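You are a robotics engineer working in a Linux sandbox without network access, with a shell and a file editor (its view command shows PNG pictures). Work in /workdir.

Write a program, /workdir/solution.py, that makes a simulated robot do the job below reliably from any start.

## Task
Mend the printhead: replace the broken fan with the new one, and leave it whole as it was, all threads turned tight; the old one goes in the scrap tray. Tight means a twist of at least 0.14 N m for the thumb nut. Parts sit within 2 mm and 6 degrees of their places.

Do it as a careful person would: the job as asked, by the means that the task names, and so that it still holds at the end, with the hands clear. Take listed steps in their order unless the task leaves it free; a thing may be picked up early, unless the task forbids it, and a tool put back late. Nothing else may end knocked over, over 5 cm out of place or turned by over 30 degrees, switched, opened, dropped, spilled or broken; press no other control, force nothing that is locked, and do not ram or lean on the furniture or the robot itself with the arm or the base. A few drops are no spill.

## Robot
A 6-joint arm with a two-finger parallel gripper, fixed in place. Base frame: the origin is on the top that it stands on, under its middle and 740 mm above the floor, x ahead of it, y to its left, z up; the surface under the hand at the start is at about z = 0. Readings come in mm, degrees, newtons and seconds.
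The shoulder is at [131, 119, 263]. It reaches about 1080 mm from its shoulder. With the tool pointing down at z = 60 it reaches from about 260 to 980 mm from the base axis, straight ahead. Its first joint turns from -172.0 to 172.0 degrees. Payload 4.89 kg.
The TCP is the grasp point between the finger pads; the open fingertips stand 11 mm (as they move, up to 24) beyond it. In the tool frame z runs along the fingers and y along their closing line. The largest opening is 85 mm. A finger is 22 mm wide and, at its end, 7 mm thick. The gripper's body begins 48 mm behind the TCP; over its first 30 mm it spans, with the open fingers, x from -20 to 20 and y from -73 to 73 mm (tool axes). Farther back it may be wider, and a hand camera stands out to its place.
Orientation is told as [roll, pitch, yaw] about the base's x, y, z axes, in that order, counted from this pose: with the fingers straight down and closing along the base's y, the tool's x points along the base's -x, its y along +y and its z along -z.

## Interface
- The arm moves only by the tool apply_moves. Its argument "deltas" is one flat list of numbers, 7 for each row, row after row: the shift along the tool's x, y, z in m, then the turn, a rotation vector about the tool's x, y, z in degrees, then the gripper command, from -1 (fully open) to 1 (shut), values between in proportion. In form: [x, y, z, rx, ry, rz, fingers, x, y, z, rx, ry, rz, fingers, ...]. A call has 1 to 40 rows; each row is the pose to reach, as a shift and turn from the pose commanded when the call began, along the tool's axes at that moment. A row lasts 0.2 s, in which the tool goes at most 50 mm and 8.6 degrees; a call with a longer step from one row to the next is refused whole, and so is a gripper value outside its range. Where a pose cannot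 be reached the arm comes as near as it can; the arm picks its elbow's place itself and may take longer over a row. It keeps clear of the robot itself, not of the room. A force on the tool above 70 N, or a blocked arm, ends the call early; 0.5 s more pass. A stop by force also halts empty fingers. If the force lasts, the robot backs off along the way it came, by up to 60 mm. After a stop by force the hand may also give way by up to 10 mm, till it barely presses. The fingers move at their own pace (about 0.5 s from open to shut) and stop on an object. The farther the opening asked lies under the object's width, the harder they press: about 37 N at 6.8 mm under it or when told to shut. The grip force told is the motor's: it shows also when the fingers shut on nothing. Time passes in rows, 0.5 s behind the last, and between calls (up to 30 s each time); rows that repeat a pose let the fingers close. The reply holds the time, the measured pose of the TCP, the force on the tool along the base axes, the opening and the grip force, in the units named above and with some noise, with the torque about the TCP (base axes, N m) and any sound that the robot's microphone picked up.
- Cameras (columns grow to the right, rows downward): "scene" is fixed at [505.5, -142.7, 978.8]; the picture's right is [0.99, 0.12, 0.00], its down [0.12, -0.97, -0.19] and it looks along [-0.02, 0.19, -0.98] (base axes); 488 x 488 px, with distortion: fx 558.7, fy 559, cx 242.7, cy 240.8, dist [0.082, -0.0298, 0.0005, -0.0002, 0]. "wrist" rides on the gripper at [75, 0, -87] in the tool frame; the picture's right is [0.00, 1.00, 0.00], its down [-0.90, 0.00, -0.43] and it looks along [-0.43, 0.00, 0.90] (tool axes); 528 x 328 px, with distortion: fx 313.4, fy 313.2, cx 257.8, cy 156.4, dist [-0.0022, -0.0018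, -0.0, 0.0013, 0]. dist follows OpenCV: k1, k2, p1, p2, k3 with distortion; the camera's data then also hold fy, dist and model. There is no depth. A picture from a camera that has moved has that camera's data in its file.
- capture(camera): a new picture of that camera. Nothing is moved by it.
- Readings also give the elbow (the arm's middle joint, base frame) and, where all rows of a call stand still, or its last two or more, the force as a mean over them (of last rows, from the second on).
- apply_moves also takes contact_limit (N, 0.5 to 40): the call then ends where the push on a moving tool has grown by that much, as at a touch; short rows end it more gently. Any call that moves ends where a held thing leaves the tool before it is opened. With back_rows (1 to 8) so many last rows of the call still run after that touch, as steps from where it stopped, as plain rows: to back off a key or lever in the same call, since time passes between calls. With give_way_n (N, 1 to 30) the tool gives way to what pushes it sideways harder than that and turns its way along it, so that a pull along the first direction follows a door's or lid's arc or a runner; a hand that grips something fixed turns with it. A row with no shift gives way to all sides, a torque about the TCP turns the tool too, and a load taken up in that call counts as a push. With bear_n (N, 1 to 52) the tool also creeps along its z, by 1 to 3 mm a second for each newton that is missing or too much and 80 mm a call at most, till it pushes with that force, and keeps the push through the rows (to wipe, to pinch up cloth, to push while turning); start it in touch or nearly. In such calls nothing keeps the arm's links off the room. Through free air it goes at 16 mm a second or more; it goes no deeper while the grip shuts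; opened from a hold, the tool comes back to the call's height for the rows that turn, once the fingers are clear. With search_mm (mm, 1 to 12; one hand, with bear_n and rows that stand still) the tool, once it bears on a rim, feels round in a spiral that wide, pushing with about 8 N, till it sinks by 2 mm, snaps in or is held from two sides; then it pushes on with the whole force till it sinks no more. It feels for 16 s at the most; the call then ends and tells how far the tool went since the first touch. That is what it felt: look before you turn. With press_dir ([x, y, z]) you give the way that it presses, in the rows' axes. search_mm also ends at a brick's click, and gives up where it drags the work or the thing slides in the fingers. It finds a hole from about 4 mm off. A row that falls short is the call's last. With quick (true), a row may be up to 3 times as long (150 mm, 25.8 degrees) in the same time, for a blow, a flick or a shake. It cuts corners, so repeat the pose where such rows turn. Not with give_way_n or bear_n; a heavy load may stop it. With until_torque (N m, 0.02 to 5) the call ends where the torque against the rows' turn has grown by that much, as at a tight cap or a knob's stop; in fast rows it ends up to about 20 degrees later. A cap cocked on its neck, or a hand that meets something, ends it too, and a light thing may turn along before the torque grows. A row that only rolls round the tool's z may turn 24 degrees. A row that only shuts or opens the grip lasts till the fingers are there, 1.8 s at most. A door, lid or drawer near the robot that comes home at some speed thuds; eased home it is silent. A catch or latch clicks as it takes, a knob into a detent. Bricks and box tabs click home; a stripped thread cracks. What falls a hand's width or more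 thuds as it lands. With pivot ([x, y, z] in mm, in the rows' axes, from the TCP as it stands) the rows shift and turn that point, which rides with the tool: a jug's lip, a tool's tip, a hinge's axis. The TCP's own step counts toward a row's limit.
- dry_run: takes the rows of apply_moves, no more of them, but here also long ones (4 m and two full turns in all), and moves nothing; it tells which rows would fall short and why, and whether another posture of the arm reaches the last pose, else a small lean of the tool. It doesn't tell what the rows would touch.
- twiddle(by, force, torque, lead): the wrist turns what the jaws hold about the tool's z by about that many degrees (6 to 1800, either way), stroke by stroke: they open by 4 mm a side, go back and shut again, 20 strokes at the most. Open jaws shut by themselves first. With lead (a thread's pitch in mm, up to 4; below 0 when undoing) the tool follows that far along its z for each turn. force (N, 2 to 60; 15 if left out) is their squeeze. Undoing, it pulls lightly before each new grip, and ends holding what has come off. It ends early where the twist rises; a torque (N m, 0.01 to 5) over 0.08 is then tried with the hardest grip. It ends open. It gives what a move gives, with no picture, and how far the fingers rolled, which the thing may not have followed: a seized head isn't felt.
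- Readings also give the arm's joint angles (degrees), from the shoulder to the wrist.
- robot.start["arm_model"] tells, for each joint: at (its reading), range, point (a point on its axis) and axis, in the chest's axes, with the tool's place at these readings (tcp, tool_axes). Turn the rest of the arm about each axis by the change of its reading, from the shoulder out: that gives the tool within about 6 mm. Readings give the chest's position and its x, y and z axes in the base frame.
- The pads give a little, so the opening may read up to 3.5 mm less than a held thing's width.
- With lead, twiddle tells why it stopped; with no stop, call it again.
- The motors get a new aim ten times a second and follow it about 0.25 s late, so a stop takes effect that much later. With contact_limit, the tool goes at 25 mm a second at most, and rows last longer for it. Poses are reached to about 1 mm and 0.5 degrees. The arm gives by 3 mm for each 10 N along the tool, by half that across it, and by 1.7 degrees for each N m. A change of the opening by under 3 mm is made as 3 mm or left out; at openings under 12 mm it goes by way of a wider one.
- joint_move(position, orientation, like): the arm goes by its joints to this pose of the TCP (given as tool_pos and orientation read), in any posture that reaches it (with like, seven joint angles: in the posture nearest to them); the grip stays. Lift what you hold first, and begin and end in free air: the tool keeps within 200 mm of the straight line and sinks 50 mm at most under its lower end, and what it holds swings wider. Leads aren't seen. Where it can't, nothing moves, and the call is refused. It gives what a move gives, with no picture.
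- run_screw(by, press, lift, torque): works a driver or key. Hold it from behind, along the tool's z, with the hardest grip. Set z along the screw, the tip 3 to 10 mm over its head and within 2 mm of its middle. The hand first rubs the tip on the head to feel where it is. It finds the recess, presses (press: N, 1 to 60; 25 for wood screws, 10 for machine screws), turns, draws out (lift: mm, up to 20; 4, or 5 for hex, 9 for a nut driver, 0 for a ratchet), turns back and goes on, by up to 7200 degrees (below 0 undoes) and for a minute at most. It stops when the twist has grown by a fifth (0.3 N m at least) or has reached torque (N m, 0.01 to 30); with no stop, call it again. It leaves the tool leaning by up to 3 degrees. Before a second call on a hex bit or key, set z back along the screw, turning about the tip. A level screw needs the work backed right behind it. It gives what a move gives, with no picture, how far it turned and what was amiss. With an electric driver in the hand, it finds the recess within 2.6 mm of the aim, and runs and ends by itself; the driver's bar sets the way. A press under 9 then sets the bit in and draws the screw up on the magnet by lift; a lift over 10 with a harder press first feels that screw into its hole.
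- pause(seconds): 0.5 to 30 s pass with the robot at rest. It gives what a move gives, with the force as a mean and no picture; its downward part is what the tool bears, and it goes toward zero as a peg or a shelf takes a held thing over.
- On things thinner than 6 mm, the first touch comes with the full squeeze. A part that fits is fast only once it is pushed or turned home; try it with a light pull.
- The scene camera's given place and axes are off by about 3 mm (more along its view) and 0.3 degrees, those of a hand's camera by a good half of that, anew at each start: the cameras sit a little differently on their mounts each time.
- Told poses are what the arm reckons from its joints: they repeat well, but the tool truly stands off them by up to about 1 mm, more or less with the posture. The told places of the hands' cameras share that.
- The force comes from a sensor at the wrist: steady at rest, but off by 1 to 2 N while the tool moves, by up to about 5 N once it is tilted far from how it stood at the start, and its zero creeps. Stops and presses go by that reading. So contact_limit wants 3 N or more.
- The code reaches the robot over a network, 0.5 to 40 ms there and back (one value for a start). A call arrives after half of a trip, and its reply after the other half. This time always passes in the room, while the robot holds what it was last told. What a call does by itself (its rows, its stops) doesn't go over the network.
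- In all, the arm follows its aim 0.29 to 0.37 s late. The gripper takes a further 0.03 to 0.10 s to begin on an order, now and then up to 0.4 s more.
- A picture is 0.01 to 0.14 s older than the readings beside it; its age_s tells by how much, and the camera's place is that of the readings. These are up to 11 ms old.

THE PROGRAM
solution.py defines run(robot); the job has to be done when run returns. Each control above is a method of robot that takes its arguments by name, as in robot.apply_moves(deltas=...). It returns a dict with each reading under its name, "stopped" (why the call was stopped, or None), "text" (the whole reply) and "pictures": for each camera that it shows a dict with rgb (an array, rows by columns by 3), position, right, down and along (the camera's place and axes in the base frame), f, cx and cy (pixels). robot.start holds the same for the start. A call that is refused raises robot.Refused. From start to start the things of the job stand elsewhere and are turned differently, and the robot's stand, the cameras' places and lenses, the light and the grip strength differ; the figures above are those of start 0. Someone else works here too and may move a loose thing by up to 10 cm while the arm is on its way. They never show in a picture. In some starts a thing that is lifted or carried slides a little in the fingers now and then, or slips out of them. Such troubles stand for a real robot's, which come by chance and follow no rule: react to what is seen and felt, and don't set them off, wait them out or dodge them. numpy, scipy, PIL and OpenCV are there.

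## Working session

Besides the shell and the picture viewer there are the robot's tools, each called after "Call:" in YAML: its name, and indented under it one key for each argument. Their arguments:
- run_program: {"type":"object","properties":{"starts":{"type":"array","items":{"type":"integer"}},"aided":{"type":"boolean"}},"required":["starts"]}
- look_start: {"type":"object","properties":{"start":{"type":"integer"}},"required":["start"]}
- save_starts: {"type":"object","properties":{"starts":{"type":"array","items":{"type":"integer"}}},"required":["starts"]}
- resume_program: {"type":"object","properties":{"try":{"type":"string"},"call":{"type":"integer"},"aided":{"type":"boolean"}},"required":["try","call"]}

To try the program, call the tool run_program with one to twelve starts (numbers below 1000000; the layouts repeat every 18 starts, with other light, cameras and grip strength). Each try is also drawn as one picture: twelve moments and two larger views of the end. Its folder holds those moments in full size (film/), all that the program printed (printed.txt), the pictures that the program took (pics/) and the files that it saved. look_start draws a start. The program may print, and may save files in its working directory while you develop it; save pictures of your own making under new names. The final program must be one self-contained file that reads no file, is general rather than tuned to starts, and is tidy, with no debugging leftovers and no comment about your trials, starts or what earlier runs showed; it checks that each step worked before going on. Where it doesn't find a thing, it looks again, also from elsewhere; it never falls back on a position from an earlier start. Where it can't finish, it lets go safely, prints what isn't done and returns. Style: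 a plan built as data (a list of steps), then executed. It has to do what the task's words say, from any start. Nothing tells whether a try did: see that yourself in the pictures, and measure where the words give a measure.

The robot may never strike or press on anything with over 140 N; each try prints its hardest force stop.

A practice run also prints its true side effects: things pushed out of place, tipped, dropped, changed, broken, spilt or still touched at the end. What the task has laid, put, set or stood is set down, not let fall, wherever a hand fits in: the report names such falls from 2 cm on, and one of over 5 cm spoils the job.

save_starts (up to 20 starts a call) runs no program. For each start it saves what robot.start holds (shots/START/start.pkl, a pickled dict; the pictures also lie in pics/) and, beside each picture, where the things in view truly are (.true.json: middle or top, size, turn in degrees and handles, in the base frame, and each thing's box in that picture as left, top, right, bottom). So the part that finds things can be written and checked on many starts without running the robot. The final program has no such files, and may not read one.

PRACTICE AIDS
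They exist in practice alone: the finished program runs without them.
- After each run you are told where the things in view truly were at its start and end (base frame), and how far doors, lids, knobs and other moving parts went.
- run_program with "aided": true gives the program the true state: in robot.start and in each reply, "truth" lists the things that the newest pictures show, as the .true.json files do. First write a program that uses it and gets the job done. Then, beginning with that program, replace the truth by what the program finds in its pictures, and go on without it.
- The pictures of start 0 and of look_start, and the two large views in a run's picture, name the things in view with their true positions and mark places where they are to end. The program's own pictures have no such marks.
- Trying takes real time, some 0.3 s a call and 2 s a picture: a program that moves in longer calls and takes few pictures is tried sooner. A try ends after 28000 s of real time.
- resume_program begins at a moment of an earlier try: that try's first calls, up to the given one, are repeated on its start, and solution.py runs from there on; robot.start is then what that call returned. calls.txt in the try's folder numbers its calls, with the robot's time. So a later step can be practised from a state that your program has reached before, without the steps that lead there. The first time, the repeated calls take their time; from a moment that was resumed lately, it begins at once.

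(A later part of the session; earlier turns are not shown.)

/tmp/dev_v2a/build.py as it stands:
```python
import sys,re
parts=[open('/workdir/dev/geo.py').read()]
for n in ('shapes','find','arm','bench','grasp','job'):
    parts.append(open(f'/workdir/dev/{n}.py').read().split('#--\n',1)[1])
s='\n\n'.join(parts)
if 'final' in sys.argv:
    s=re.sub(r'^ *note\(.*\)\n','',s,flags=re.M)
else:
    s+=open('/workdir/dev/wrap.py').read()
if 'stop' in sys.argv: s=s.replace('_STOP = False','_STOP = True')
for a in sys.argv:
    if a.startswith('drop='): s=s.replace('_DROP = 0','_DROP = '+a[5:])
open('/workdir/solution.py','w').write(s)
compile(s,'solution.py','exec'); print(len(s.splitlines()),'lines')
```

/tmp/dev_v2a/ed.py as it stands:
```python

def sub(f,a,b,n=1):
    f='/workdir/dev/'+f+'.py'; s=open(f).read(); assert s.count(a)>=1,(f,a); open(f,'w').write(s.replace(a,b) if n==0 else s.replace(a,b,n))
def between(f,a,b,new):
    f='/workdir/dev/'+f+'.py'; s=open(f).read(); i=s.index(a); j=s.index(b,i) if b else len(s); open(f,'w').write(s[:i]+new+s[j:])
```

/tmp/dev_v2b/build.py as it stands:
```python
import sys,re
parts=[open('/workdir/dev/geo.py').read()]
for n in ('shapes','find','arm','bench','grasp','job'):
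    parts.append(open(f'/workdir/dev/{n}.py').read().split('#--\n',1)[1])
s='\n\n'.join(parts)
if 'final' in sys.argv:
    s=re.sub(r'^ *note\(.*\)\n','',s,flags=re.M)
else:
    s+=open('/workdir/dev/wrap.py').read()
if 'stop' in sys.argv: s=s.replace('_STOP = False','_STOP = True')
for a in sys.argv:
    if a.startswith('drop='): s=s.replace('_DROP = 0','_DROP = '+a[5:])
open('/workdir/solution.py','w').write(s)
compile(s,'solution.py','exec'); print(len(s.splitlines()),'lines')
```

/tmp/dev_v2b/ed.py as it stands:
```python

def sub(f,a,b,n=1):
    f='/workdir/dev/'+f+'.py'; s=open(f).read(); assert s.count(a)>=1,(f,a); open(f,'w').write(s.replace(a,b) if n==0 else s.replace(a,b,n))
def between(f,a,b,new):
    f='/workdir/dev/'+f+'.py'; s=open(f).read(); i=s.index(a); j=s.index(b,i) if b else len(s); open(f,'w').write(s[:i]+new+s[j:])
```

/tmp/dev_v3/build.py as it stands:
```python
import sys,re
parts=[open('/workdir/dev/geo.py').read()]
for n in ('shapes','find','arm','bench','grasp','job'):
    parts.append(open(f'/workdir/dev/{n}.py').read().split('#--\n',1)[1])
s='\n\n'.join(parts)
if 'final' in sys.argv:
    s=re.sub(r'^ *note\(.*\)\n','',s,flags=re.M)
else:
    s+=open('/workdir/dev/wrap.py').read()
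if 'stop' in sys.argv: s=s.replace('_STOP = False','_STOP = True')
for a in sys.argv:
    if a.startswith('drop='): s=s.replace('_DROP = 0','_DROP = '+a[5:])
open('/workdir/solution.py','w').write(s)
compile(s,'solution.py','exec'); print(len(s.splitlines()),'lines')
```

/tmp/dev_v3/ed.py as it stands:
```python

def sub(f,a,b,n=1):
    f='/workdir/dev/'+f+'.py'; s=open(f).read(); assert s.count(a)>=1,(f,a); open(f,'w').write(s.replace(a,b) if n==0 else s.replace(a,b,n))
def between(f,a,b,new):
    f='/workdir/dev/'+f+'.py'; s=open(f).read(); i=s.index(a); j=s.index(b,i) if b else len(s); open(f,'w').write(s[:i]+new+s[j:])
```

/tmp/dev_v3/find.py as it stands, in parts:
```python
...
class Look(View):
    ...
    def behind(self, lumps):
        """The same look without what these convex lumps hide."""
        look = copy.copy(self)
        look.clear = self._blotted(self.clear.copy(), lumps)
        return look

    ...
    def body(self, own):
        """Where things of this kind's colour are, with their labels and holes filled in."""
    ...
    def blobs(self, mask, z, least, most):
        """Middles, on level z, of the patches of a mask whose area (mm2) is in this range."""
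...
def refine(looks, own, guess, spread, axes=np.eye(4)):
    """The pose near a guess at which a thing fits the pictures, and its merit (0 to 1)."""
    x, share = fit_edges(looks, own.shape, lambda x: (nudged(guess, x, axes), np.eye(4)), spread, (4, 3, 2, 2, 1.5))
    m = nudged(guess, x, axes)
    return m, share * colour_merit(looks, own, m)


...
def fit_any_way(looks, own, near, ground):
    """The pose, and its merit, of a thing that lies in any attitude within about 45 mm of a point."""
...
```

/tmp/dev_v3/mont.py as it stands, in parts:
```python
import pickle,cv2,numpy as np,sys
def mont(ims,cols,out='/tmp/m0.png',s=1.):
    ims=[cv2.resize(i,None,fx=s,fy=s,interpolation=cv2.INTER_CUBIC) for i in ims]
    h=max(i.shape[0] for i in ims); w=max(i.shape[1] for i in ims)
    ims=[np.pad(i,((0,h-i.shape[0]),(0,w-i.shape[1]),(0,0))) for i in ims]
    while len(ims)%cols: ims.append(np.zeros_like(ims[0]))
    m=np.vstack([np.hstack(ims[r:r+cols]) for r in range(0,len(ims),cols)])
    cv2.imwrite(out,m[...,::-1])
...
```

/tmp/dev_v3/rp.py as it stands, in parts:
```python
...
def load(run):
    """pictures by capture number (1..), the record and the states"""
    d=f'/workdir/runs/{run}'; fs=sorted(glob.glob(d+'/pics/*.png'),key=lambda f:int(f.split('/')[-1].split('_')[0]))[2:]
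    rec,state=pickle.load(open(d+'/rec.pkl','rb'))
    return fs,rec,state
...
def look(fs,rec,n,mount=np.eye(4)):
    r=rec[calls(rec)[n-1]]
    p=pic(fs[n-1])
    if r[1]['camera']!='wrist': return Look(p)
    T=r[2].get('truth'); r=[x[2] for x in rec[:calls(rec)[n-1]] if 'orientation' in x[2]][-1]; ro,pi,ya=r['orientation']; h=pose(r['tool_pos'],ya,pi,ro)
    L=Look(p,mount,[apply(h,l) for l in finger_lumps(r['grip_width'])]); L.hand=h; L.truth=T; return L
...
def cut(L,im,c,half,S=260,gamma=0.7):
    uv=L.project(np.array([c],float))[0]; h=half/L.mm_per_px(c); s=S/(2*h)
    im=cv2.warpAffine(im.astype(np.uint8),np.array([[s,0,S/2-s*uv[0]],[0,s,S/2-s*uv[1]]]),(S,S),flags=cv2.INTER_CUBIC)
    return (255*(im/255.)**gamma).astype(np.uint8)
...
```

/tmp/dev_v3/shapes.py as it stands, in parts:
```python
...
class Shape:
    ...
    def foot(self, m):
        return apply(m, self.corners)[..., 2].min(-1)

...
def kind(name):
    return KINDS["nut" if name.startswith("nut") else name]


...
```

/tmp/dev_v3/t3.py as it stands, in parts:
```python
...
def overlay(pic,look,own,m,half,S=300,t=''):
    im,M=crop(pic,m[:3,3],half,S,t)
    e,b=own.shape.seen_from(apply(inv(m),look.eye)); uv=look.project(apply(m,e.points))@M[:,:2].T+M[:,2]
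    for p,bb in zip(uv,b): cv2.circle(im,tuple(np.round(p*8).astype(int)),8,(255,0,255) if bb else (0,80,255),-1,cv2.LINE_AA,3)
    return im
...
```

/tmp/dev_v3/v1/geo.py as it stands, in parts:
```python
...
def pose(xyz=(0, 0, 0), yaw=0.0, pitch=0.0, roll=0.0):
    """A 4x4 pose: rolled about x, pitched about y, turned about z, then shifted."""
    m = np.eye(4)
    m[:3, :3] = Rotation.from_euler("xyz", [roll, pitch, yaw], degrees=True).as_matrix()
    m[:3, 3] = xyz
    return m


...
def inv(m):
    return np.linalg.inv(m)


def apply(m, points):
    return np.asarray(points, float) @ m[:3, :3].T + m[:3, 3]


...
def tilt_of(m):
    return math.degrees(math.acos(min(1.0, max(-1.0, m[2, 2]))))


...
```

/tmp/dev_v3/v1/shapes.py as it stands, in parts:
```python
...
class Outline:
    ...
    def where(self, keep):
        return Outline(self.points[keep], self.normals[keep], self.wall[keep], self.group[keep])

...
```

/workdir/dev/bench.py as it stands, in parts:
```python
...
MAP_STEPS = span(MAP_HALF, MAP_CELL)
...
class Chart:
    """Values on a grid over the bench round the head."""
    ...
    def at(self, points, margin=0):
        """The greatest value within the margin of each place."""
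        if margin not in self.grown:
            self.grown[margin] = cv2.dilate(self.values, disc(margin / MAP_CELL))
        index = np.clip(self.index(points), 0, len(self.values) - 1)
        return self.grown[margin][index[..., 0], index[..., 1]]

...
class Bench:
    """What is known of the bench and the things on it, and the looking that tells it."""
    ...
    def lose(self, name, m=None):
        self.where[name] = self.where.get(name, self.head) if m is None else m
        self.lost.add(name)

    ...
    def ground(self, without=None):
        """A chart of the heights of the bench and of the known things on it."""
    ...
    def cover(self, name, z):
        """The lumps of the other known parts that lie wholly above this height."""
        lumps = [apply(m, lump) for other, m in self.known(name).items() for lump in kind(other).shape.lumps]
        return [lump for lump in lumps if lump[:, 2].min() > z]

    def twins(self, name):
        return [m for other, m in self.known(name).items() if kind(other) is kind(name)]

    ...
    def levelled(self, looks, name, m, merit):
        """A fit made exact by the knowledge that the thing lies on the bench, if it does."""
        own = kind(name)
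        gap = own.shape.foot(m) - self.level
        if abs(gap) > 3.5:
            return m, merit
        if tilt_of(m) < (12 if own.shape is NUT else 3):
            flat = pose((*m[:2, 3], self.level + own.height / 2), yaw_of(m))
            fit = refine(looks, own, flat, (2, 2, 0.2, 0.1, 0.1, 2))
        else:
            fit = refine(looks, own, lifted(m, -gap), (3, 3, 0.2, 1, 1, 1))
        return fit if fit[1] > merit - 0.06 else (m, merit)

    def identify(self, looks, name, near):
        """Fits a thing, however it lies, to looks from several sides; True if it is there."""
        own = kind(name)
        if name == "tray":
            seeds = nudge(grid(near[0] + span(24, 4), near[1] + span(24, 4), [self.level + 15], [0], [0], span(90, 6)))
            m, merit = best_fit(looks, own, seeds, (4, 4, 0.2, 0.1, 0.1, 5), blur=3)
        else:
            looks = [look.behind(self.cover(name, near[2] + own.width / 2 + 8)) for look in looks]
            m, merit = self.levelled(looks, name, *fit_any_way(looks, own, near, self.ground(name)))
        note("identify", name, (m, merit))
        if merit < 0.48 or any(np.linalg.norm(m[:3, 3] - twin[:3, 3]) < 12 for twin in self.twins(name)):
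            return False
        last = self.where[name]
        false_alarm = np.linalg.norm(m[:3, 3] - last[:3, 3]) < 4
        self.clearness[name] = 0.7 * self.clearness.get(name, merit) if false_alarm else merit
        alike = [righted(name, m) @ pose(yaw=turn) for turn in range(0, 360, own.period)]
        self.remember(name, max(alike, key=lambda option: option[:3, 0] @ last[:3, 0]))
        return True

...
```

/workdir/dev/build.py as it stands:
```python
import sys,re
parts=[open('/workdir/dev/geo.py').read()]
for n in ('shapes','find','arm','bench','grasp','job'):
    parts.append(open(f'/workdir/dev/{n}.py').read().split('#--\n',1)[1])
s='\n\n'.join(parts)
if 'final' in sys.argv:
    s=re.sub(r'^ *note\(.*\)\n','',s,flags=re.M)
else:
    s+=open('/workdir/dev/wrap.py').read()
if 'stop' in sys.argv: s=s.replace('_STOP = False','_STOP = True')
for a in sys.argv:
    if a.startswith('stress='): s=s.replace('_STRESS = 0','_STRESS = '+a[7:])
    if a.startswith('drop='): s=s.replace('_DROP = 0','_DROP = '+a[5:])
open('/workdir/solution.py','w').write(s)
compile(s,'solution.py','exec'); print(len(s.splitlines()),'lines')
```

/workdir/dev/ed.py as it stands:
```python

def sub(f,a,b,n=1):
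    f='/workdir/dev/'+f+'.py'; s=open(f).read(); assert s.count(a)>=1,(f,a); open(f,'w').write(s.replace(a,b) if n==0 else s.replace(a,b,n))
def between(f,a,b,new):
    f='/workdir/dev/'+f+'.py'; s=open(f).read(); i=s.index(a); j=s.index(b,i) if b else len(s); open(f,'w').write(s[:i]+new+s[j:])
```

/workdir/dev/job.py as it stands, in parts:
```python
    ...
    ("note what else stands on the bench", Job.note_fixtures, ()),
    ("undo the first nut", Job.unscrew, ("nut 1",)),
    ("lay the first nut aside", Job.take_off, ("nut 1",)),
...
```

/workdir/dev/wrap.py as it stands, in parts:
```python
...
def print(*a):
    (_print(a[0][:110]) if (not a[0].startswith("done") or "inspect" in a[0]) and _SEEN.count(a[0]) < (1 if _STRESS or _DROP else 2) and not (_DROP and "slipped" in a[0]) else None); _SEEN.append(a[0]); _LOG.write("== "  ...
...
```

```bash
cd /workdir; tac runs/035_start84/trace.txt | awk '{print} /TOSSED/{exit}' | tac | grep -v "dry\|apply" | cut -c1-200 | head -40; cat dev/rp.py
```

```text
TOSSED nut 1
798 capture wrist pic 151
802 capture wrist pic 152
806 capture wrist pic 153
810 capture wrist pic 154
814 capture wrist pic 155
818 capture wrist pic 156
   # identify nut 1 [ 92.16 807.33   8.03] yaw -6.1 tilt 0.0 merit 0.86 TRUE [([139.0, 807.0, 19.0], 136.0, 141), ([91.0, 809.0, 8.0], -28.0, 0)]
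822 capture wrist pic 157
826 capture wrist pic 158
830 capture wrist pic 159
834 capture wrist pic 160
838 capture wrist pic 161
842 capture wrist pic 162
846 capture wrist pic 163
847 capture scene pic 164
851 capture wrist pic 165
855 capture wrist pic 166
859 capture wrist pic 167
   # identify nut 1 [ 92.19 807.54   8.11] yaw 22.3 tilt 0.0 merit 0.86 TRUE [([139.0, 807.0, 19.0], 136.0, 141), ([91.0, 809.0, 8.0], -28.0, 0)]
863 capture wrist pic 168
867 capture wrist pic 169
871 capture wrist pic 170
872 capture scene pic 171
876 capture wrist pic 172
880 capture wrist pic 173
884 capture wrist pic 174
885 capture scene pic 175
889 capture wrist pic 176
893 capture wrist pic 177
897 capture wrist pic 178
898 capture scene pic 179
902 capture wrist pic 180
906 capture wrist pic 181
910 capture wrist pic 182
911 capture scene pic 183
915 capture wrist pic 184
919 capture wrist pic 185
923 capture wrist pic 186
924 capture scene pic 187
import sys,json,glob,pickle; sys.path.insert(0,'/workdir/dev')
from mont import *
from job import *
import builtins
builtins.note=lambda *a:None
np.set_printoptions(precision=2,suppress=True,linewidth=200)
def load(run):
    """pictures by capture number (1..), the record and the states"""
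    d=f'/workdir/runs/{run}'; fs=sorted(glob.glob(d+'/pics/*.png'),key=lambda f:int(f.split('/')[-1].split('_')[0]))[2:]
    rec,state=pickle.load(open(d+'/rec.pkl','rb'))
    return fs,rec,state
def pic(f):
    j=json.load(open(f[:-4]+'.json')); j['rgb']=cv2.imread(f)[...,::-1].copy(); return j
def calls(rec): return [i for i,r in enumerate(rec) if r[0]=='capture']
def look(fs,rec,n,mount=np.eye(4)):
    r=rec[calls(rec)[n-1]]
    p=pic(fs[n-1])
    if r[1]['camera']!='wrist': return Look(p)
    T=r[2].get('truth'); r=[x[2] for x in rec[:calls(rec)[n-1]] if 'orientation' in x[2]][-1]; ro,pi,ya=r['orientation']; h=pose(r['tool_pos'],ya,pi,ro)
    L=Look(p,mount,[apply(h,l) for l in finger_lumps(r['grip_width'])]); L.hand=h; L.truth=T; return L
def overlay(L,own,m,col=(255,0,255),im=None):
    im=L.rgb.astype(np.uint8).copy() if im is None else im
    e,_=own.shape.seen_from(apply(inv(m),L.eye))
    for u,v in L.project(apply(m,e.points)): 
        if 0<=u<im.shape[1]-1 and 0<=v<im.shape[0]-1: im[int(round(v)),int(round(u))]=col
    return im
def cut(L,im,c,half,S=260,gamma=0.7):
    uv=L.project(np.array([c],float))[0]; h=half/L.mm_per_px(c); s=S/(2*h)
    im=cv2.warpAffine(im.astype(np.uint8),np.array([[s,0,S/2-s*uv[0]],[0,s,S/2-s*uv[1]]]),(S,S),flags=cv2.INTER_CUBIC)
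    return (255*(im/255.)**gamma).astype(np.uint8)
def paint(L,*cols):
    pal=[(255,0,0),(0,255,0),(0,0,255),(255,255,0)]; im=L.rgb.copy()*0.6
    for c,p in zip(cols,pal): im[L.masks[c]>0]=p
    return im.astype(np.uint8)
```

```bash
cd /workdir; cat dev/find.py
```

```text
from shapes import *
#--
# ---------------------------------------------------------------- colours

class Look(View):
    """A picture with masks of its colours, judged against the bench, its commonest plain grey."""

    def __init__(self, picture, mount=np.eye(4), hidden=()):
        super().__init__(picture, mount)
        soft = cv2.GaussianBlur(self.rgb, (0, 0), 1.3) + 8
        level = np.log(soft)
        steep = np.sqrt(sum((cv2.Sobel(level, cv2.CV_32F, *axis, ksize=3) / 8) ** 2
                            for axis in ((1, 0), (0, 1))).max(2))
        grey = soft.mean(2)
        dull = (steep < 0.02) & (np.ptp(soft, axis=2) < 0.38 * grey) & (grey > 65) & (grey < 205)
        bench = np.median(soft[dull] if dull.sum() > 500 else soft.reshape(-1, 3), axis=0)
        r, g, b = np.moveaxis((self.smooth + 8) / bench, 2, 0)
        light = (r + g + b) / 3
        tint = (np.maximum(np.maximum(r, g), b) - np.minimum(np.minimum(r, g), b)) / light
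        self.clear = self._blotted(np.ones(grey.shape, np.uint8), hidden)
        masks = {
            "brass": (b < 0.68 * g) & (r > 1.05 * g) & (r < 1.9 * g),
            "teal": (g > 1.4 * r) & (b > 0.76 * g) & (b < 1.15 * g),
            "green": (g > 1.3 * r) & (b < 0.74 * g) & (g > 0.3),
            "red": (r > 1.9 * g) & (r > 1.9 * b),
            "white": (light > min(1.4, 235 / bench.mean())) & (tint < 0.35),
            "black": (light < 0.5) & (tint < 0.45),
            "tan": (r > 1.1 * b) & (r < 1.6 * b) & (r < 1.25 * g) & (g > b) & (light < 1.45),
            "bench": (light > 0.55) & (light < 1.4) & (tint < 0.16) & (steep < 0.035),
        }
        self.masks = {colour: mask * self.clear for colour, mask in masks.items()}
        self.masks["paper"] = self._paper()

    def _blotted(self, mask, lumps):
        for lump in lumps:
            cv2.fillConvexPoly(mask, cv2.convexHull(self.project(lump).astype(np.int32)), 0)
        return mask

    def behind(self, lumps):
        """The same look without what these convex lumps hide."""
        look = copy.copy(self)
        look.clear = self._blotted(self.clear.copy(), lumps)
        return look

    def _paper(self):
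        """Where large white sheets are, with all that is drawn on them."""
        white = opened(closed(self.masks["white"], 2), 2)
        paper = np.zeros_like(white)
        for contour in cv2.findContours(white, cv2.RETR_EXTERNAL, cv2.CHAIN_APPROX_SIMPLE)[0]:
            hull = cv2.convexHull(contour)
            corners = self.on_level(hull[:, 0].astype(float), 100.0)[:, :2]
            if cv2.contourArea(corners.astype(np.float32)) > 6000:
                cv2.fillConvexPoly(paper, hull, 1)
        return paper

    def shows(self, uv, margin=2):
        return self.inside(uv, margin) & (sample(self.clear, uv) > 0)

    def share(self, colour, points):
        """Which part of these points of the base frame shows this colour."""
        uv = self.project(points)
        uv = uv[self.shows(uv)]
        return float(sample(self.masks[colour], uv).mean()) if len(uv) else 0.0

    def body(self, own):
        """Where things of this kind's colour are, with their labels and holes filled in."""
        mask = self.masks[own.colour]
        if own.label:
            _, patches, stats, _ = cv2.connectedComponentsWithStats(self.masks[own.label])
            large = stats[:, cv2.CC_STAT_AREA] * (self.eye[2] / self.focal[0]) ** 2 > 2500
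            mask = (mask | self.masks[own.label]) & ~cv2.dilate(large[patches] * self.masks[own.label], disc(2))
        return ndimage.binary_fill_holes(opened(closed(mask, 1), 1)).astype(np.uint8)

    def blobs(self, mask, z, least, most):
        """Middles, on level z, of the patches of a mask whose area (mm2) is in this range."""
        _, _, stats, middles = cv2.connectedComponentsWithStats(mask)
        found = []
        for pixels, uv in zip(stats[1:, cv2.CC_STAT_AREA], middles[1:]):
            if pixels < 8:
                continue
            here, right, below = self.on_level(uv + [(0, 0), (1, 0), (0, 1)], z)
            if least < pixels * abs(np.cross(right - here, below - here)[2]) < most:
                found.append(here)
        return found


def guess_heads(look):
    """Rough poses of what looks like the whole printhead, the likeliest first."""
    nuts = look.blobs(closed(look.masks["brass"], 1), 96, 120, 1300)
    top, around = grid(span(24, 4), span(24, 4), [84.0]), ring(95, 20, 60)
    ranked = []
    for a in nuts:
        for b in nuts:
            gap = np.linalg.norm(a - b)
            if not 46 < gap < 68:
                continue
            head = pose((*(a + b)[:2] / 2, 0), math.degrees(math.atan2(*(a - b)[1::-1])) - 45)
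            white = look.share("white", apply(head, top))
            paper = max(look.share(colour, apply(head, around)) for colour in ("paper", "white"))
            score = min(white, 0.4) + 0.6 * spout_share(look, head) - 2 * paper - abs(gap - 56.6) / 40
            if white > 0.15 and score > 0:
                ranked.append((score, head))
    return [head for _, head in sorted(ranked, key=lambda entry: -entry[0])]


def spout_share(look, head):
    return look.share("teal", apply(head, grid([30, 34, 38], span(12, 4), [71.0])))


# ---------------------------------------------------------------- fitting shapes to pictures

def in_picture(look, edges, m, frame):
    """Pixels of edges at pose m (or at many), and the outward unit normals there."""
    to_camera = inv(frame) @ m
    sight = edges.points - inv(to_camera)[..., None, :3, 3]
    across = np.cross(edges.along, sight)
    across *= np.sign((across * edges.out).sum(-1, keepdims=True))
    normals = unit(across @ np.swapaxes(to_camera[..., :2, :3], -1, -2))
    return look.project(apply(m, edges.points), frame), normals


def find_edges(look, uv, normals, reach):
    """For each pixel the likeliest edge along its normal: how far off it lies, and a weight."""
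    steps = span(reach + 1, 0.5)
    across = np.column_stack([normals[:, 1], -normals[:, 0]])
    line = uv[:, None] + steps[:, None] * normals[:, None]
    profile = sum(sample(look.smooth, line + k * across[:, None]) for k in (-0.8, 0, 0.8)) / 3
    slope = np.sqrt(((profile[:, 2:] - profile[:, :-2]) ** 2).mean(2))
    before, here, after = slope[:, :-2], slope[:, 1:-1], slope[:, 2:]
    steps = steps[2:-2]
    merit = np.where((here >= before) & (here > after), np.sqrt(here) * np.exp(-(steps / reach) ** 2), 0)
    best = (np.arange(len(uv)), merit.argmax(1))
    bend = np.minimum(before[best] - 2 * here[best] + after[best], -1e-6)
    offset = steps[best[1]] + np.clip(0.25 * (before[best] - after[best]) / bend, -0.5, 0.5)
    return offset, here[best] ** 2 / (here[best] ** 2 + 3.5 ** 2) * (merit[best] > 0)


def fit_edges(looks, shape, place, spread, reaches, start=0.0):
    """Least squares of a shape's edges against pictures.

    `place(x)` gives the shape's pose and a correction of the camera for the unknowns x, whose
    prior is zero with the given spread. Each sort of edge may also seem a little wider or
    narrower, as blur and glare make it. Returns x and the share of edge points that fit.
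    """
    count, sorts = len(spread), BAR + 1
    prior = np.r_[np.asarray(spread, float) ** -2, np.full(sorts, 0.15 ** -2)]
    x, share = np.zeros(count) + start, 0.0
    for reach in reaches:
        m, mount = place(x)
        varied = [place(x + 0.01 * step) for step in np.eye(count)]
        rows, offsets, weights = [], [], []
        for look in looks:
            edges, bounding = shape.seen_from(apply(inv(m), look.eye))
            uv, normals = in_picture(look, edges, m, look.frame @ mount)
            moved = [look.project(apply(other, edges.points), look.frame @ shift) for other, shift in varied]
            slopes = np.column_stack([((p - uv) * normals).sum(1) / 0.01 for p in moved])
            offset, weight = find_edges(look, uv, normals, reach)
            shown = look.shows(uv, reach + 3)
            rows.append(np.hstack([slopes, np.eye(sorts)[np.where(bounding, ROUND, edges.sort)]])[shown])
            offsets.append(offset[shown])
            weights.append(weight[shown])
        matrix, offsets, weights = map(np.concatenate, (rows, offsets, weights))
        change = np.zeros(len(prior))
        for scale in (reach, reach / 2, reach / 4, reach / 4):
            trust = weights / (1 + ((offsets - matrix @ change) / scale) ** 2) ** 2 / 0.5 ** 2
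            pull = matrix.T @ (trust * offsets)
            pull[:count] -= prior[:count] * x
            change = np.linalg.solve(matrix.T @ (trust[:, None] * matrix) + np.diag(prior), pull)
        x = x + change[:count]
        fitting = np.minimum(1, 1.5 * weights) * (np.abs(offsets - matrix @ change) < 0.8)
        share = float(fitting.sum() / max(len(fitting), 50 * len(looks)))
    return x, share


def calibrate(looks, head):
    """The camera's true seat on its mount, and the head's pose, from looks all round the head."""
    shape, fits = head_top(), []
    for shift in sorted(grid(span(9, 3), span(9, 3), span(6, 6)), key=np.linalg.norm):
        fits.append(fit_edges(looks, shape, lambda x: (head @ nudge(x[:6]), nudge(x[6:])),
                              (5, 5, 0.05, 0.1, 0.1, 5, 3, 3, 3, 0.3, 0.3, 0.3), (6, 5, 4, 3, 2, 2, 1.5, 1.5),
                              np.r_[np.zeros(6), shift, np.zeros(3)]))
        if fits[-1][1] > 0.78:
            break
    x, share = max(fits, key=lambda fit: fit[1])
    return inv(looks[0].told) @ looks[0].frame @ nudge(x[6:]), head @ nudge(x[:6]), share


def colour_merit(looks, own, m):
    """How well (0 to 1) the colours agree with a thing at pose m: its body, and the side its label is on."""
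    bodies, labels = [], []
    for look in looks:
        eye = apply(inv(m), look.eye)
        edges, bounding = own.shape.seen_from(eye)
        bodies.append(look.share(own.colour, apply(m, (edges.points - 1.8 * edges.out)[bounding])))
        face = unit(eye)[2]
        if own.label and abs(face) > 0.3:
            label = look.share(own.label, apply(m, ring(4.5, math.copysign(own.height / 2, face))))
            labels.append(label if face > 0 else 1 - label)
    return min(1.0, 0.3 + 1.4 * np.mean(bodies)) * min(1.0, 0.4 + 0.8 * np.mean(labels or [1.0]))


def refine(looks, own, guess, spread, axes=np.eye(4)):
    """The pose near a guess at which a thing fits the pictures, and its merit (0 to 1)."""
    x, share = fit_edges(looks, own.shape, lambda x: (nudged(guess, x, axes), np.eye(4)), spread, (4, 3, 2, 2, 1.5))
    m = nudged(guess, x, axes)
    return m, share * colour_merit(looks, own, m)


class Rater:
    """Rates many poses of a thing at once, by blurred edges and by where its colour ends."""

    def __init__(self, looks, own, near, blur):
        self.looks, self.fields = looks, []
        self.edges = pick(own.shape.edges, slice(None, None, 3))
        for look in looks:
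            pixels = max(0.7, blur / look.mm_per_px(near))
            soft = cv2.GaussianBlur(look.rgb, (0, 0), 1.0)
            gx, gy = (cv2.Sobel(soft, cv2.CV_32F, *axis, ksize=3) / 8 for axis in ((1, 0), (0, 1)))
            strength = (gx * gx + gy * gy).mean(2, keepdims=True)
            lie = np.dstack([(gx * gx - gy * gy).mean(2), (2 * gx * gy).mean(2)])
            lie /= np.sqrt(strength * (strength + 100) + 1e-6)
            body = look.body(own).astype(np.float32)
            ends = np.dstack([cv2.Sobel(body, cv2.CV_32F, *axis, ksize=3) / -8 for axis in ((1, 0), (0, 1))])
            field = np.dstack([lie, 3 * ends]) * cv2.erode(look.clear, disc(1))[..., None]
            self.fields.append(pixels * cv2.GaussianBlur(field, (0, 0), pixels))

    def __call__(self, poses):
        if len(poses) > 1500:
            return np.concatenate([self(some) for some in np.array_split(poses, len(poses) // 1000 + 1)])
        total = 0
        for look, field in zip(self.looks, self.fields):
            seen, bounding = facing(self.edges, unit(apply(inv(poses), look.eye[None]) - self.edges.points))
            uv, normals = in_picture(look, self.edges, poses, look.frame)
            (a, b, c, d), (x, y) = np.moveaxis(sample(field, uv), 2, 0), np.moveaxis(normals, 2, 0)
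            total += ((a * (x * x - y * y) + b * 2 * x * y) * seen).sum(1) / (seen.sum(1) + 5)
            total += ((c * x + d * y) * bounding).sum(1) / (bounding.sum(1) + 5)
        return total


def best_fit(looks, own, seeds, spread, axes=np.eye(4), tries=3, blur=1.0):
    """The best fitting pose, and its merit, from many seeds that each may be off by the spread."""
    chance = np.random.default_rng(0)
    near = seeds[:, :3, 3].mean(0)
    rate = Rater(looks, own, near, blur)
    chosen = []
    for m in seeds[np.argsort(-rate(seeds))[:600]]:
        if len(chosen) < 3 * tries and all(np.abs(m[:3, 3] - other[:3, 3]).max() > 5 or m[:3, 2] @ other[:3, 2] < 0.9
                                           or abs(m[:3, 0] @ other[:3, 0]) < 0.9 for other in chosen):
            chosen.append(m)
    for scale in (0.7, 0.5, 0.35, 0.25, 0.15):
        if scale == 0.35 and blur > 1:
            rate = Rater(looks, own, near, 1.0)
        noise = np.vstack([np.zeros(6), chance.normal(size=(60, 6)) * spread * scale])
        swarms = np.array([nudged(m, noise, axes) for m in chosen])
        scores = rate(swarms.reshape(-1, 4, 4)).reshape(len(chosen), -1)
        chosen = swarms[np.arange(len(chosen)), scores.argmax(1)]
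    best = chosen[np.argsort(-scores.max(1))[:tries]]
    return max((refine(looks, own, m, spread, axes) for m in best), key=lambda fit: fit[1])


def fit_any_way(looks, own, near, ground):
    """The pose, and its merit, of a thing that lies in any attitude within about 45 mm of a point."""
    level = ground.values.min()
    places = grid(near[0] + span(45, 3), near[1] + span(45, 3), level + np.arange(6.0, 112, 3))
    borne = (places[:, 2] > ground.at(places)) & (places[:, 2] < ground.at(places, 24) + 0.6 * own.width)
    density = np.where(borne, 1.0, 0.3)
    for look in looks:
        sigma = 0.3 * own.width / look.mm_per_px(near)
        body = np.where(look.clear, look.body(own), 0.3).astype(np.float32)
        density = density * (0.1 + sample(cv2.GaussianBlur(body, (0, 0), sigma), look.project(places)))
    middle = places[density.argmax()]
    chance = np.random.default_rng(0)
    count = {15: 1500, 90: 5000}.get(own.period, 8000)
    seeds = nudge(np.column_stack([middle + chance.normal(size=(count, 3)) * own.width / np.array([14, 14, 9]),
                                   Rotation.random(count, 0).as_rotvec(degrees=True)]))
    flat = np.array([pose(yaw=yaw) @ side for yaw in range(0, own.period, 6) for side in (np.eye(4), FLIP)])
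    seeds[:count // 3, :3, :3] = flat[chance.integers(len(flat), size=count // 3), :3, :3]
    corners = apply(seeds[::2], own.shape.corners)
    seeds[::2, 2, 3] -= (corners[..., 2] - ground.at(corners)).min(1)
    seeds[:, 2, 3] += np.maximum(0, level - own.shape.foot(seeds))
    m, _ = best_fit(looks, own, seeds, (4, 4, 4, 10, 10, 10), tries=5, blur=own.width / 20)
    if own.shape is NUT:
        attitudes = [pose(yaw=yaw, pitch=pitch) for pitch in (0, 42, 90, 180)
                     for yaw in range(0, 360, 30 if pitch % 180 else 360)]
        twins = [m] + [pose((m @ own.middle)[:3, 3]) @ attitude @ inv(own.middle) for attitude in attitudes]
    else:
        yaws = (0, 90) if own.shape is GUARD else (0,)
        twins = [m @ pose(yaw=yaw) @ side for yaw in yaws for side in (np.eye(4), FLIP)]

    def likelihood(fit):
        corners = apply(fit[0], own.shape.corners)
        depth = ground.at(corners) - corners[:, 2]
        sunk = corners[:, 2].min() < level - 2.5 or np.mean((depth > 2.5) & (depth < 9)) > 0.2
        return fit[1] * (0.7 if sunk else 1)

    return max((refine(looks, own, twin, (3, 3, 3, 6, 6, 6)) for twin in twins), key=likelihood)
```

```bash
cd /workdir; cat dev/mont.py; cat > /tmp/v.py <<'EOF'
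import sys; sys.path.insert(0,'/workdir/dev')
from rp import *
fs,rec,state=load('035_start84')
st=state['undo the first nut']; mount=st['mount']
ims=[]
for n in (151,152,153,154,155,156):
    L=look(fs,rec,n,mount)
    ims.append(cut(L,L.rgb,(139,807,19),75))
for n in (151,152,153,154,155,156):
    L=look(fs,rec,n,mount)
    im=L.rgb*0.6; im[L.body(kind('nut'))>0]=(255,0,0); im[L.masks['paper']>0]*=np.array([0.5,0.5,1.5])
    ims.append(cut(L,np.clip(im,0,255),(139,807,19),75))
    print(n,[p for p in L.blobs(L.body(kind('nut')),7.5,30,5000)])
cv2.imwrite('/tmp/m0.png',np.vstack([np.hstack(ims[:6]),np.hstack(ims[6:])])[...,::-1])
EOF
python3 /tmp/v.py
```

```text
import pickle,cv2,numpy as np,sys
def mont(ims,cols,out='/tmp/m0.png',s=1.):
    ims=[cv2.resize(i,None,fx=s,fy=s,interpolation=cv2.INTER_CUBIC) for i in ims]
    h=max(i.shape[0] for i in ims); w=max(i.shape[1] for i in ims)
    ims=[np.pad(i,((0,h-i.shape[0]),(0,w-i.shape[1]),(0,0))) for i in ims]
    while len(ims)%cols: ims.append(np.zeros_like(ims[0]))
    m=np.vstack([np.hstack(ims[r:r+cols]) for r in range(0,len(ims),cols)])
    cv2.imwrite(out,m[...,::-1])
if __name__=='__main__':
    L=pickle.load(open(sys.argv[1]+'/log.pkl','rb'))
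    print([t for t,r in L])
    sel=eval(sys.argv[2]) if len(sys.argv)>2 else range(len(L))
    s=float(sys.argv[3]) if len(sys.argv)>3 else 1.
    ims=[]
    for i in sel:
        t,r=L[i]; im=list(r['pictures'].values())[0]['rgb'].copy()
        cv2.putText(im,f'{i} {t}',(3,14),0,.45,(255,255,0),1); ims.append(im)
    mont(ims,3 if s<=1 else 2,s=s)
151 [array([ 92.71, 806.19,   7.5 ]), array([142.85, 803.72,   7.5 ]), array([189.04, 814.65,   7.5 ]), array([435.96, 663.7 ,   7.5 ]), array([473.69, 661.16,   7.5 ])]
152 [array([ 92.03, 808.21,   7.5 ]), array([141.81, 808.11,   7.5 ])]
153 [array([178.21, 818.03,   7.5 ]), array([135.51, 806.09,   7.5 ]), array([ 90.82, 807.02,   7.5 ])]
154 [array([176.94, 818.93,   7.5 ]), array([133.09, 810.55,   7.5 ]), array([ 89.86, 807.22,   7.5 ])]
155 [array([ 91.68, 809.16,   7.5 ]), array([142.07, 809.65,   7.5 ])]
156 [array([ 92.41, 805.91,   7.5 ]), array([143.54, 803.07,   7.5 ]), array([193.33, 813.56,   7.5 ])]
```

View /tmp/m0.png

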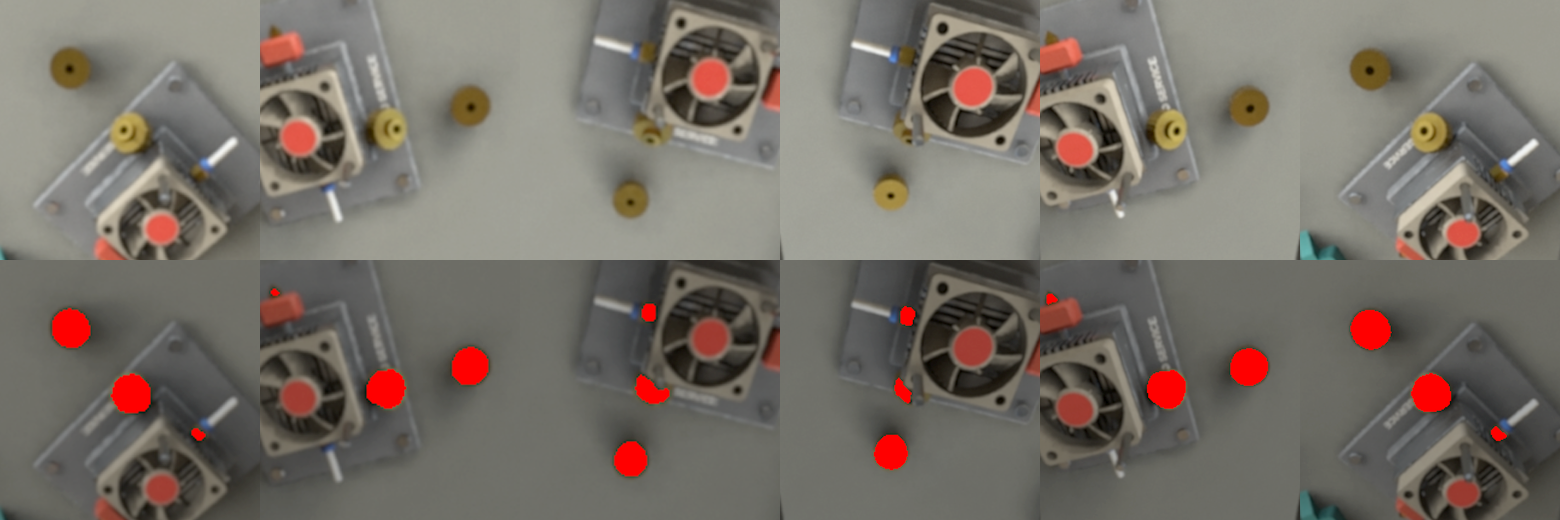

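```bash
cd /workdir/dev; cat > p1.py <<'EOF'
from ed import *
sub('bench','''        own = kind(name)
        if name == "tray":
            seeds''','''        own, ground, twins = kind(name), self.ground(name), self.twins(name)
        if name == "tray":
            seeds''')
sub('bench','''            looks = [look.behind(self.cover(name, near[2] + own.width / 2 + 8)) for look in looks]
            m, merit = self.levelled(looks, name, *fit_any_way(looks, own, near, self.ground(name)))
''','''            hidden = self.cover(name, near[2] + own.width / 2 + 8) + [apply(twin, own.shape.corners) for twin in twins]
            looks = [look.behind(hidden) for look in looks]
            m, merit = self.levelled(looks, name, *fit_any_way(looks, own, near, ground))
''')
sub('bench','''        if merit < 0.48 or any(np.linalg.norm(m[:3, 3] - twin[:3, 3]) < 12 for twin in self.twins(name)):
''','''        floating = own.shape.foot(m) > ground.at(m[:3, 3], own.width) + 25
        if merit < 0.48 or floating or any(np.linalg.norm(m[:3, 3] - twin[:3, 3]) < 12 for twin in twins):
''')
EOF
python3 p1.py; cd ..; cat > /tmp/v.py <<'EOF'
import sys; sys.path.insert(0,'/workdir/dev')
from rp import *
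builtins.note=lambda *a:print(a[0],a[1],a[2][0][:3,3],tilt_of(a[2][0]),a[2][1])
fs,rec,state=load('035_start84')
st=state['take the duct off']; mount=st['mount']
b=Bench(None,None); b.head=st['head']; b.mount=mount; b.where={k:v for k,v in st['where'].items() if k in('old fan','tray','nut 1')}
b.where['nut 2']=pose((92,807.5,7.8)); b.lose('nut 1'); b.tall=Chart(b.head[:2,3].copy(), np.zeros((len(MAP_STEPS),)*2,np.float32))
for ns in ((154,155,156),(165,166,167)):
    L=[look(fs,rec,n,mount) for n in ns]
    print(b.identify(L,'nut 1',np.array([139,807,19.])))
EOF
python3 /tmp/v.py
```

```text
identify nut 1 [142.73 805.85  15.47] 36.24860822712272 0.7330477833747864
True
identify nut 1 [142.95 806.07  16.07] 37.871880247933845 0.728197455406189
True
```

```bash
cd /workdir; cat >> /tmp/v.py <<'EOF'
own=kind('nut'); L=[look(fs,rec,n,mount) for n in (154,155,156)]
m0=b.where['nut 1']; res=[]
for pitch in (0,42,90,138,180):
    fits=[refine(L,own,pose((m0@own.middle)[:3,3])@pose(yaw=yaw,pitch=pitch)@inv(own.middle),(3,3,3,6,6,6)) for yaw in range(0,360,30 if pitch%180 else 360)]
    m,me=max(fits,key=lambda f:f[1]); print(pitch,m[:3,3],tilt_of(m),me); res.append(m)
    c=apply(m,own.shape.corners); d=b.ground('nut 1').at(c)-c[:,2]; print('   sunk',np.mean((d>2.5)&(d<9)))
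ims=[cut(l,overlay(l,own,m),(139,807,19),25) for m in (m0,res[3]) for l in L]
mont(ims,3)
EOF
python3 /tmp/v.py
```

```text
identify nut 1 [142.73 805.85  15.47] 36.24860822712272 0.7330477833747864
True
identify nut 1 [142.95 806.07  16.07] 37.871880247933845 0.728197455406189
True
0 [140.58 806.41  15.27] 8.738114090111042 0.4361920952796936
   sunk 0.0625
42 [142.76 805.97  15.49] 36.35310518222319 0.6581622362136841
   sunk 0.11805555555555555
90 [138.19 804.59  18.23] 96.7233591867668 0.4327079951763153
   sunk 0.020833333333333332
138 [139.79 805.98  19.37] 143.6373994106775 0.6522993445396423
   sunk 0.0
180 [141.16 805.87  20.27] 170.25065738695392 0.3821857273578644
   sunk 0.0625
```

View /tmp/m0.png

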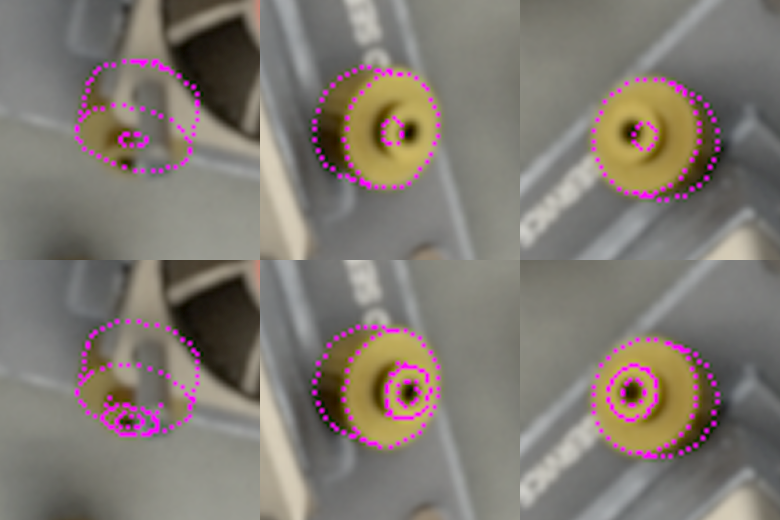

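```bash
cd /workdir/dev; cat > p1.py <<'EOF'
from ed import *
sub('find','for pitch in (0, 42, 90, 180)','for pitch in (0, 42, 90, 140, 180)')
sub('find','''        sunk = corners[:, 2].min() < level - 2.5 or np.mean((depth > 2.5) & (depth < 9)) > 0.2
        return fit[1] * (0.7 if sunk else 1)
''','''        sunk = (corners[:, 2].min() < level - 2.5) + 5 * np.mean((depth > 2.5) & (depth < 9))
        return fit[1] * (1 - 0.3 * min(1.0, sunk))
''')
EOF
python3 p1.py; cd ..; python3 /tmp/v.py | head -4; grep -l "nut [12]: the part slipped\|nut aside: the part slipped\|nut on: the part slipped\|nut: the part slipped" runs/0{1,2}*/trace.txt | wc -l; for r in 023 024; do grep -H "slipped" runs/${r}_*/trace.txt | cut -c1-120; done
```

```text
identify nut 1 [139.78 805.97  19.37] 143.64024993486254 0.6932094097137451
True
identify nut 1 [139.74 806.16  19.96] 142.42437774776946 0.7204456329345703
True
28
runs/023_start40/trace.txt:== fit the duct: the part slipped out of the fingers
runs/023_start40/trace.txt:== tighten the first nut: the part slipped out of the fingers
runs/023_start41/trace.txt:== undo the first nut: the part slipped out of the fingers
runs/024_start48/trace.txt:== tighten the second nut: the part slipped out of the fingers
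runs/024_start51/trace.txt:== tighten the second nut: the part slipped out of the fingers
```

```bash
cd /workdir; grep -B7 -A6 "slipped" runs/024_start48/trace.txt | cut -c1-230; grep -H "tighten.*slipped" runs/0{25,26,27,28,29,3}*/trace.txt | head
```

```text
   # confirm nut 2 [ 91.73 809.69   6.95] yaw 145.0 tilt 0.0 merit 0.86
342 apply [9, 7] t832.3 [91.6, 809.8, 28.2] [0.1, 0.4, 25.3] F[0.3, 0.2, 0.5] Tz0.02 w36.0 f0.0 j7 52.8  
343 apply [3] t833.8 [91.6, 809.9, 28.3] [0.1, 0.4, 25.3] F[0.3, 0.3, 1.0] Tz0.01 w21.6 f35.5 j7 52.8  
344 capture wrist pic 75
   # held nut 2 [ 91.97 809.67   7.21] yaw 145.3 tilt 0.1 merit 0.96 [  0.39  -0.4  -21.08  -0.3   -0.12 120.  ]
345 apply [2, 14] t834.9 [91.6, 809.6, 36.1] [0.1, 0.4, 25.3] F[-0.4, -0.1, -0.3] Tz-0.01 w21.6 f35.4 j7 52.8  
347 apply [20] t836.5 [103.1, 809.3, 74.1] [0.2, 0.3, 44.1] F[0.0, -0.4, -0.1] Tz-0.01 w0.0 f29.0 j7 33.2  stopped in row 6: the held thing left the tool; the commanded pose is now t
== tighten the second nut: the part slipped out of the fingers
348 apply [2] t838.0 [103.2, 809.3, 74.0] [0.2, 0.3, 44.1] F[-0.1, -0.2, -0.1] Tz0.0 w85.2 f0.2 j7 33.2  
351 apply [18] t842.3 [103.4, 809.4, 229.3] [0.2, 0.1, -42.6] F[-0.2, -0.5, -0.2] Tz-0.01 w85.2 f0.1 j7 120.0  
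352 capture wrist pic 76
355 apply [21] t847.4 [103.9, 809.3, 229.6] [0.1, 0.2, 77.3] F[-0.1, 0.0, -0.2] Tz0.01 w85.2 f0.2 j7 0.0  
356 capture wrist pic 77
359 apply [21] t852.5 [102.9, 809.2, 229.3] [0.1, 0.0, -162.6] F[0.1, -0.7, -0.1] Tz-0.01 w85.2 f0.1 j7 -119.9  grep: runs/025*/trace.txt: No such file or directory
grep: runs/026*/trace.txt: No such file or directory
grep: runs/027*/trace.txt: No such file or directory
grep: runs/028*/trace.txt: No such file or directory
grep: runs/029*/trace.txt: No such file or directory
```

```bash
cd /workdir; rm -rf /tmp/dev_v4; cp -r dev /tmp/dev_v4; python3 dev/build.py drop=0.2; df -h /workdir | tail -1
```

```text
1966 lines
/dev/vda        252G  6.6G   75G   9% /
```

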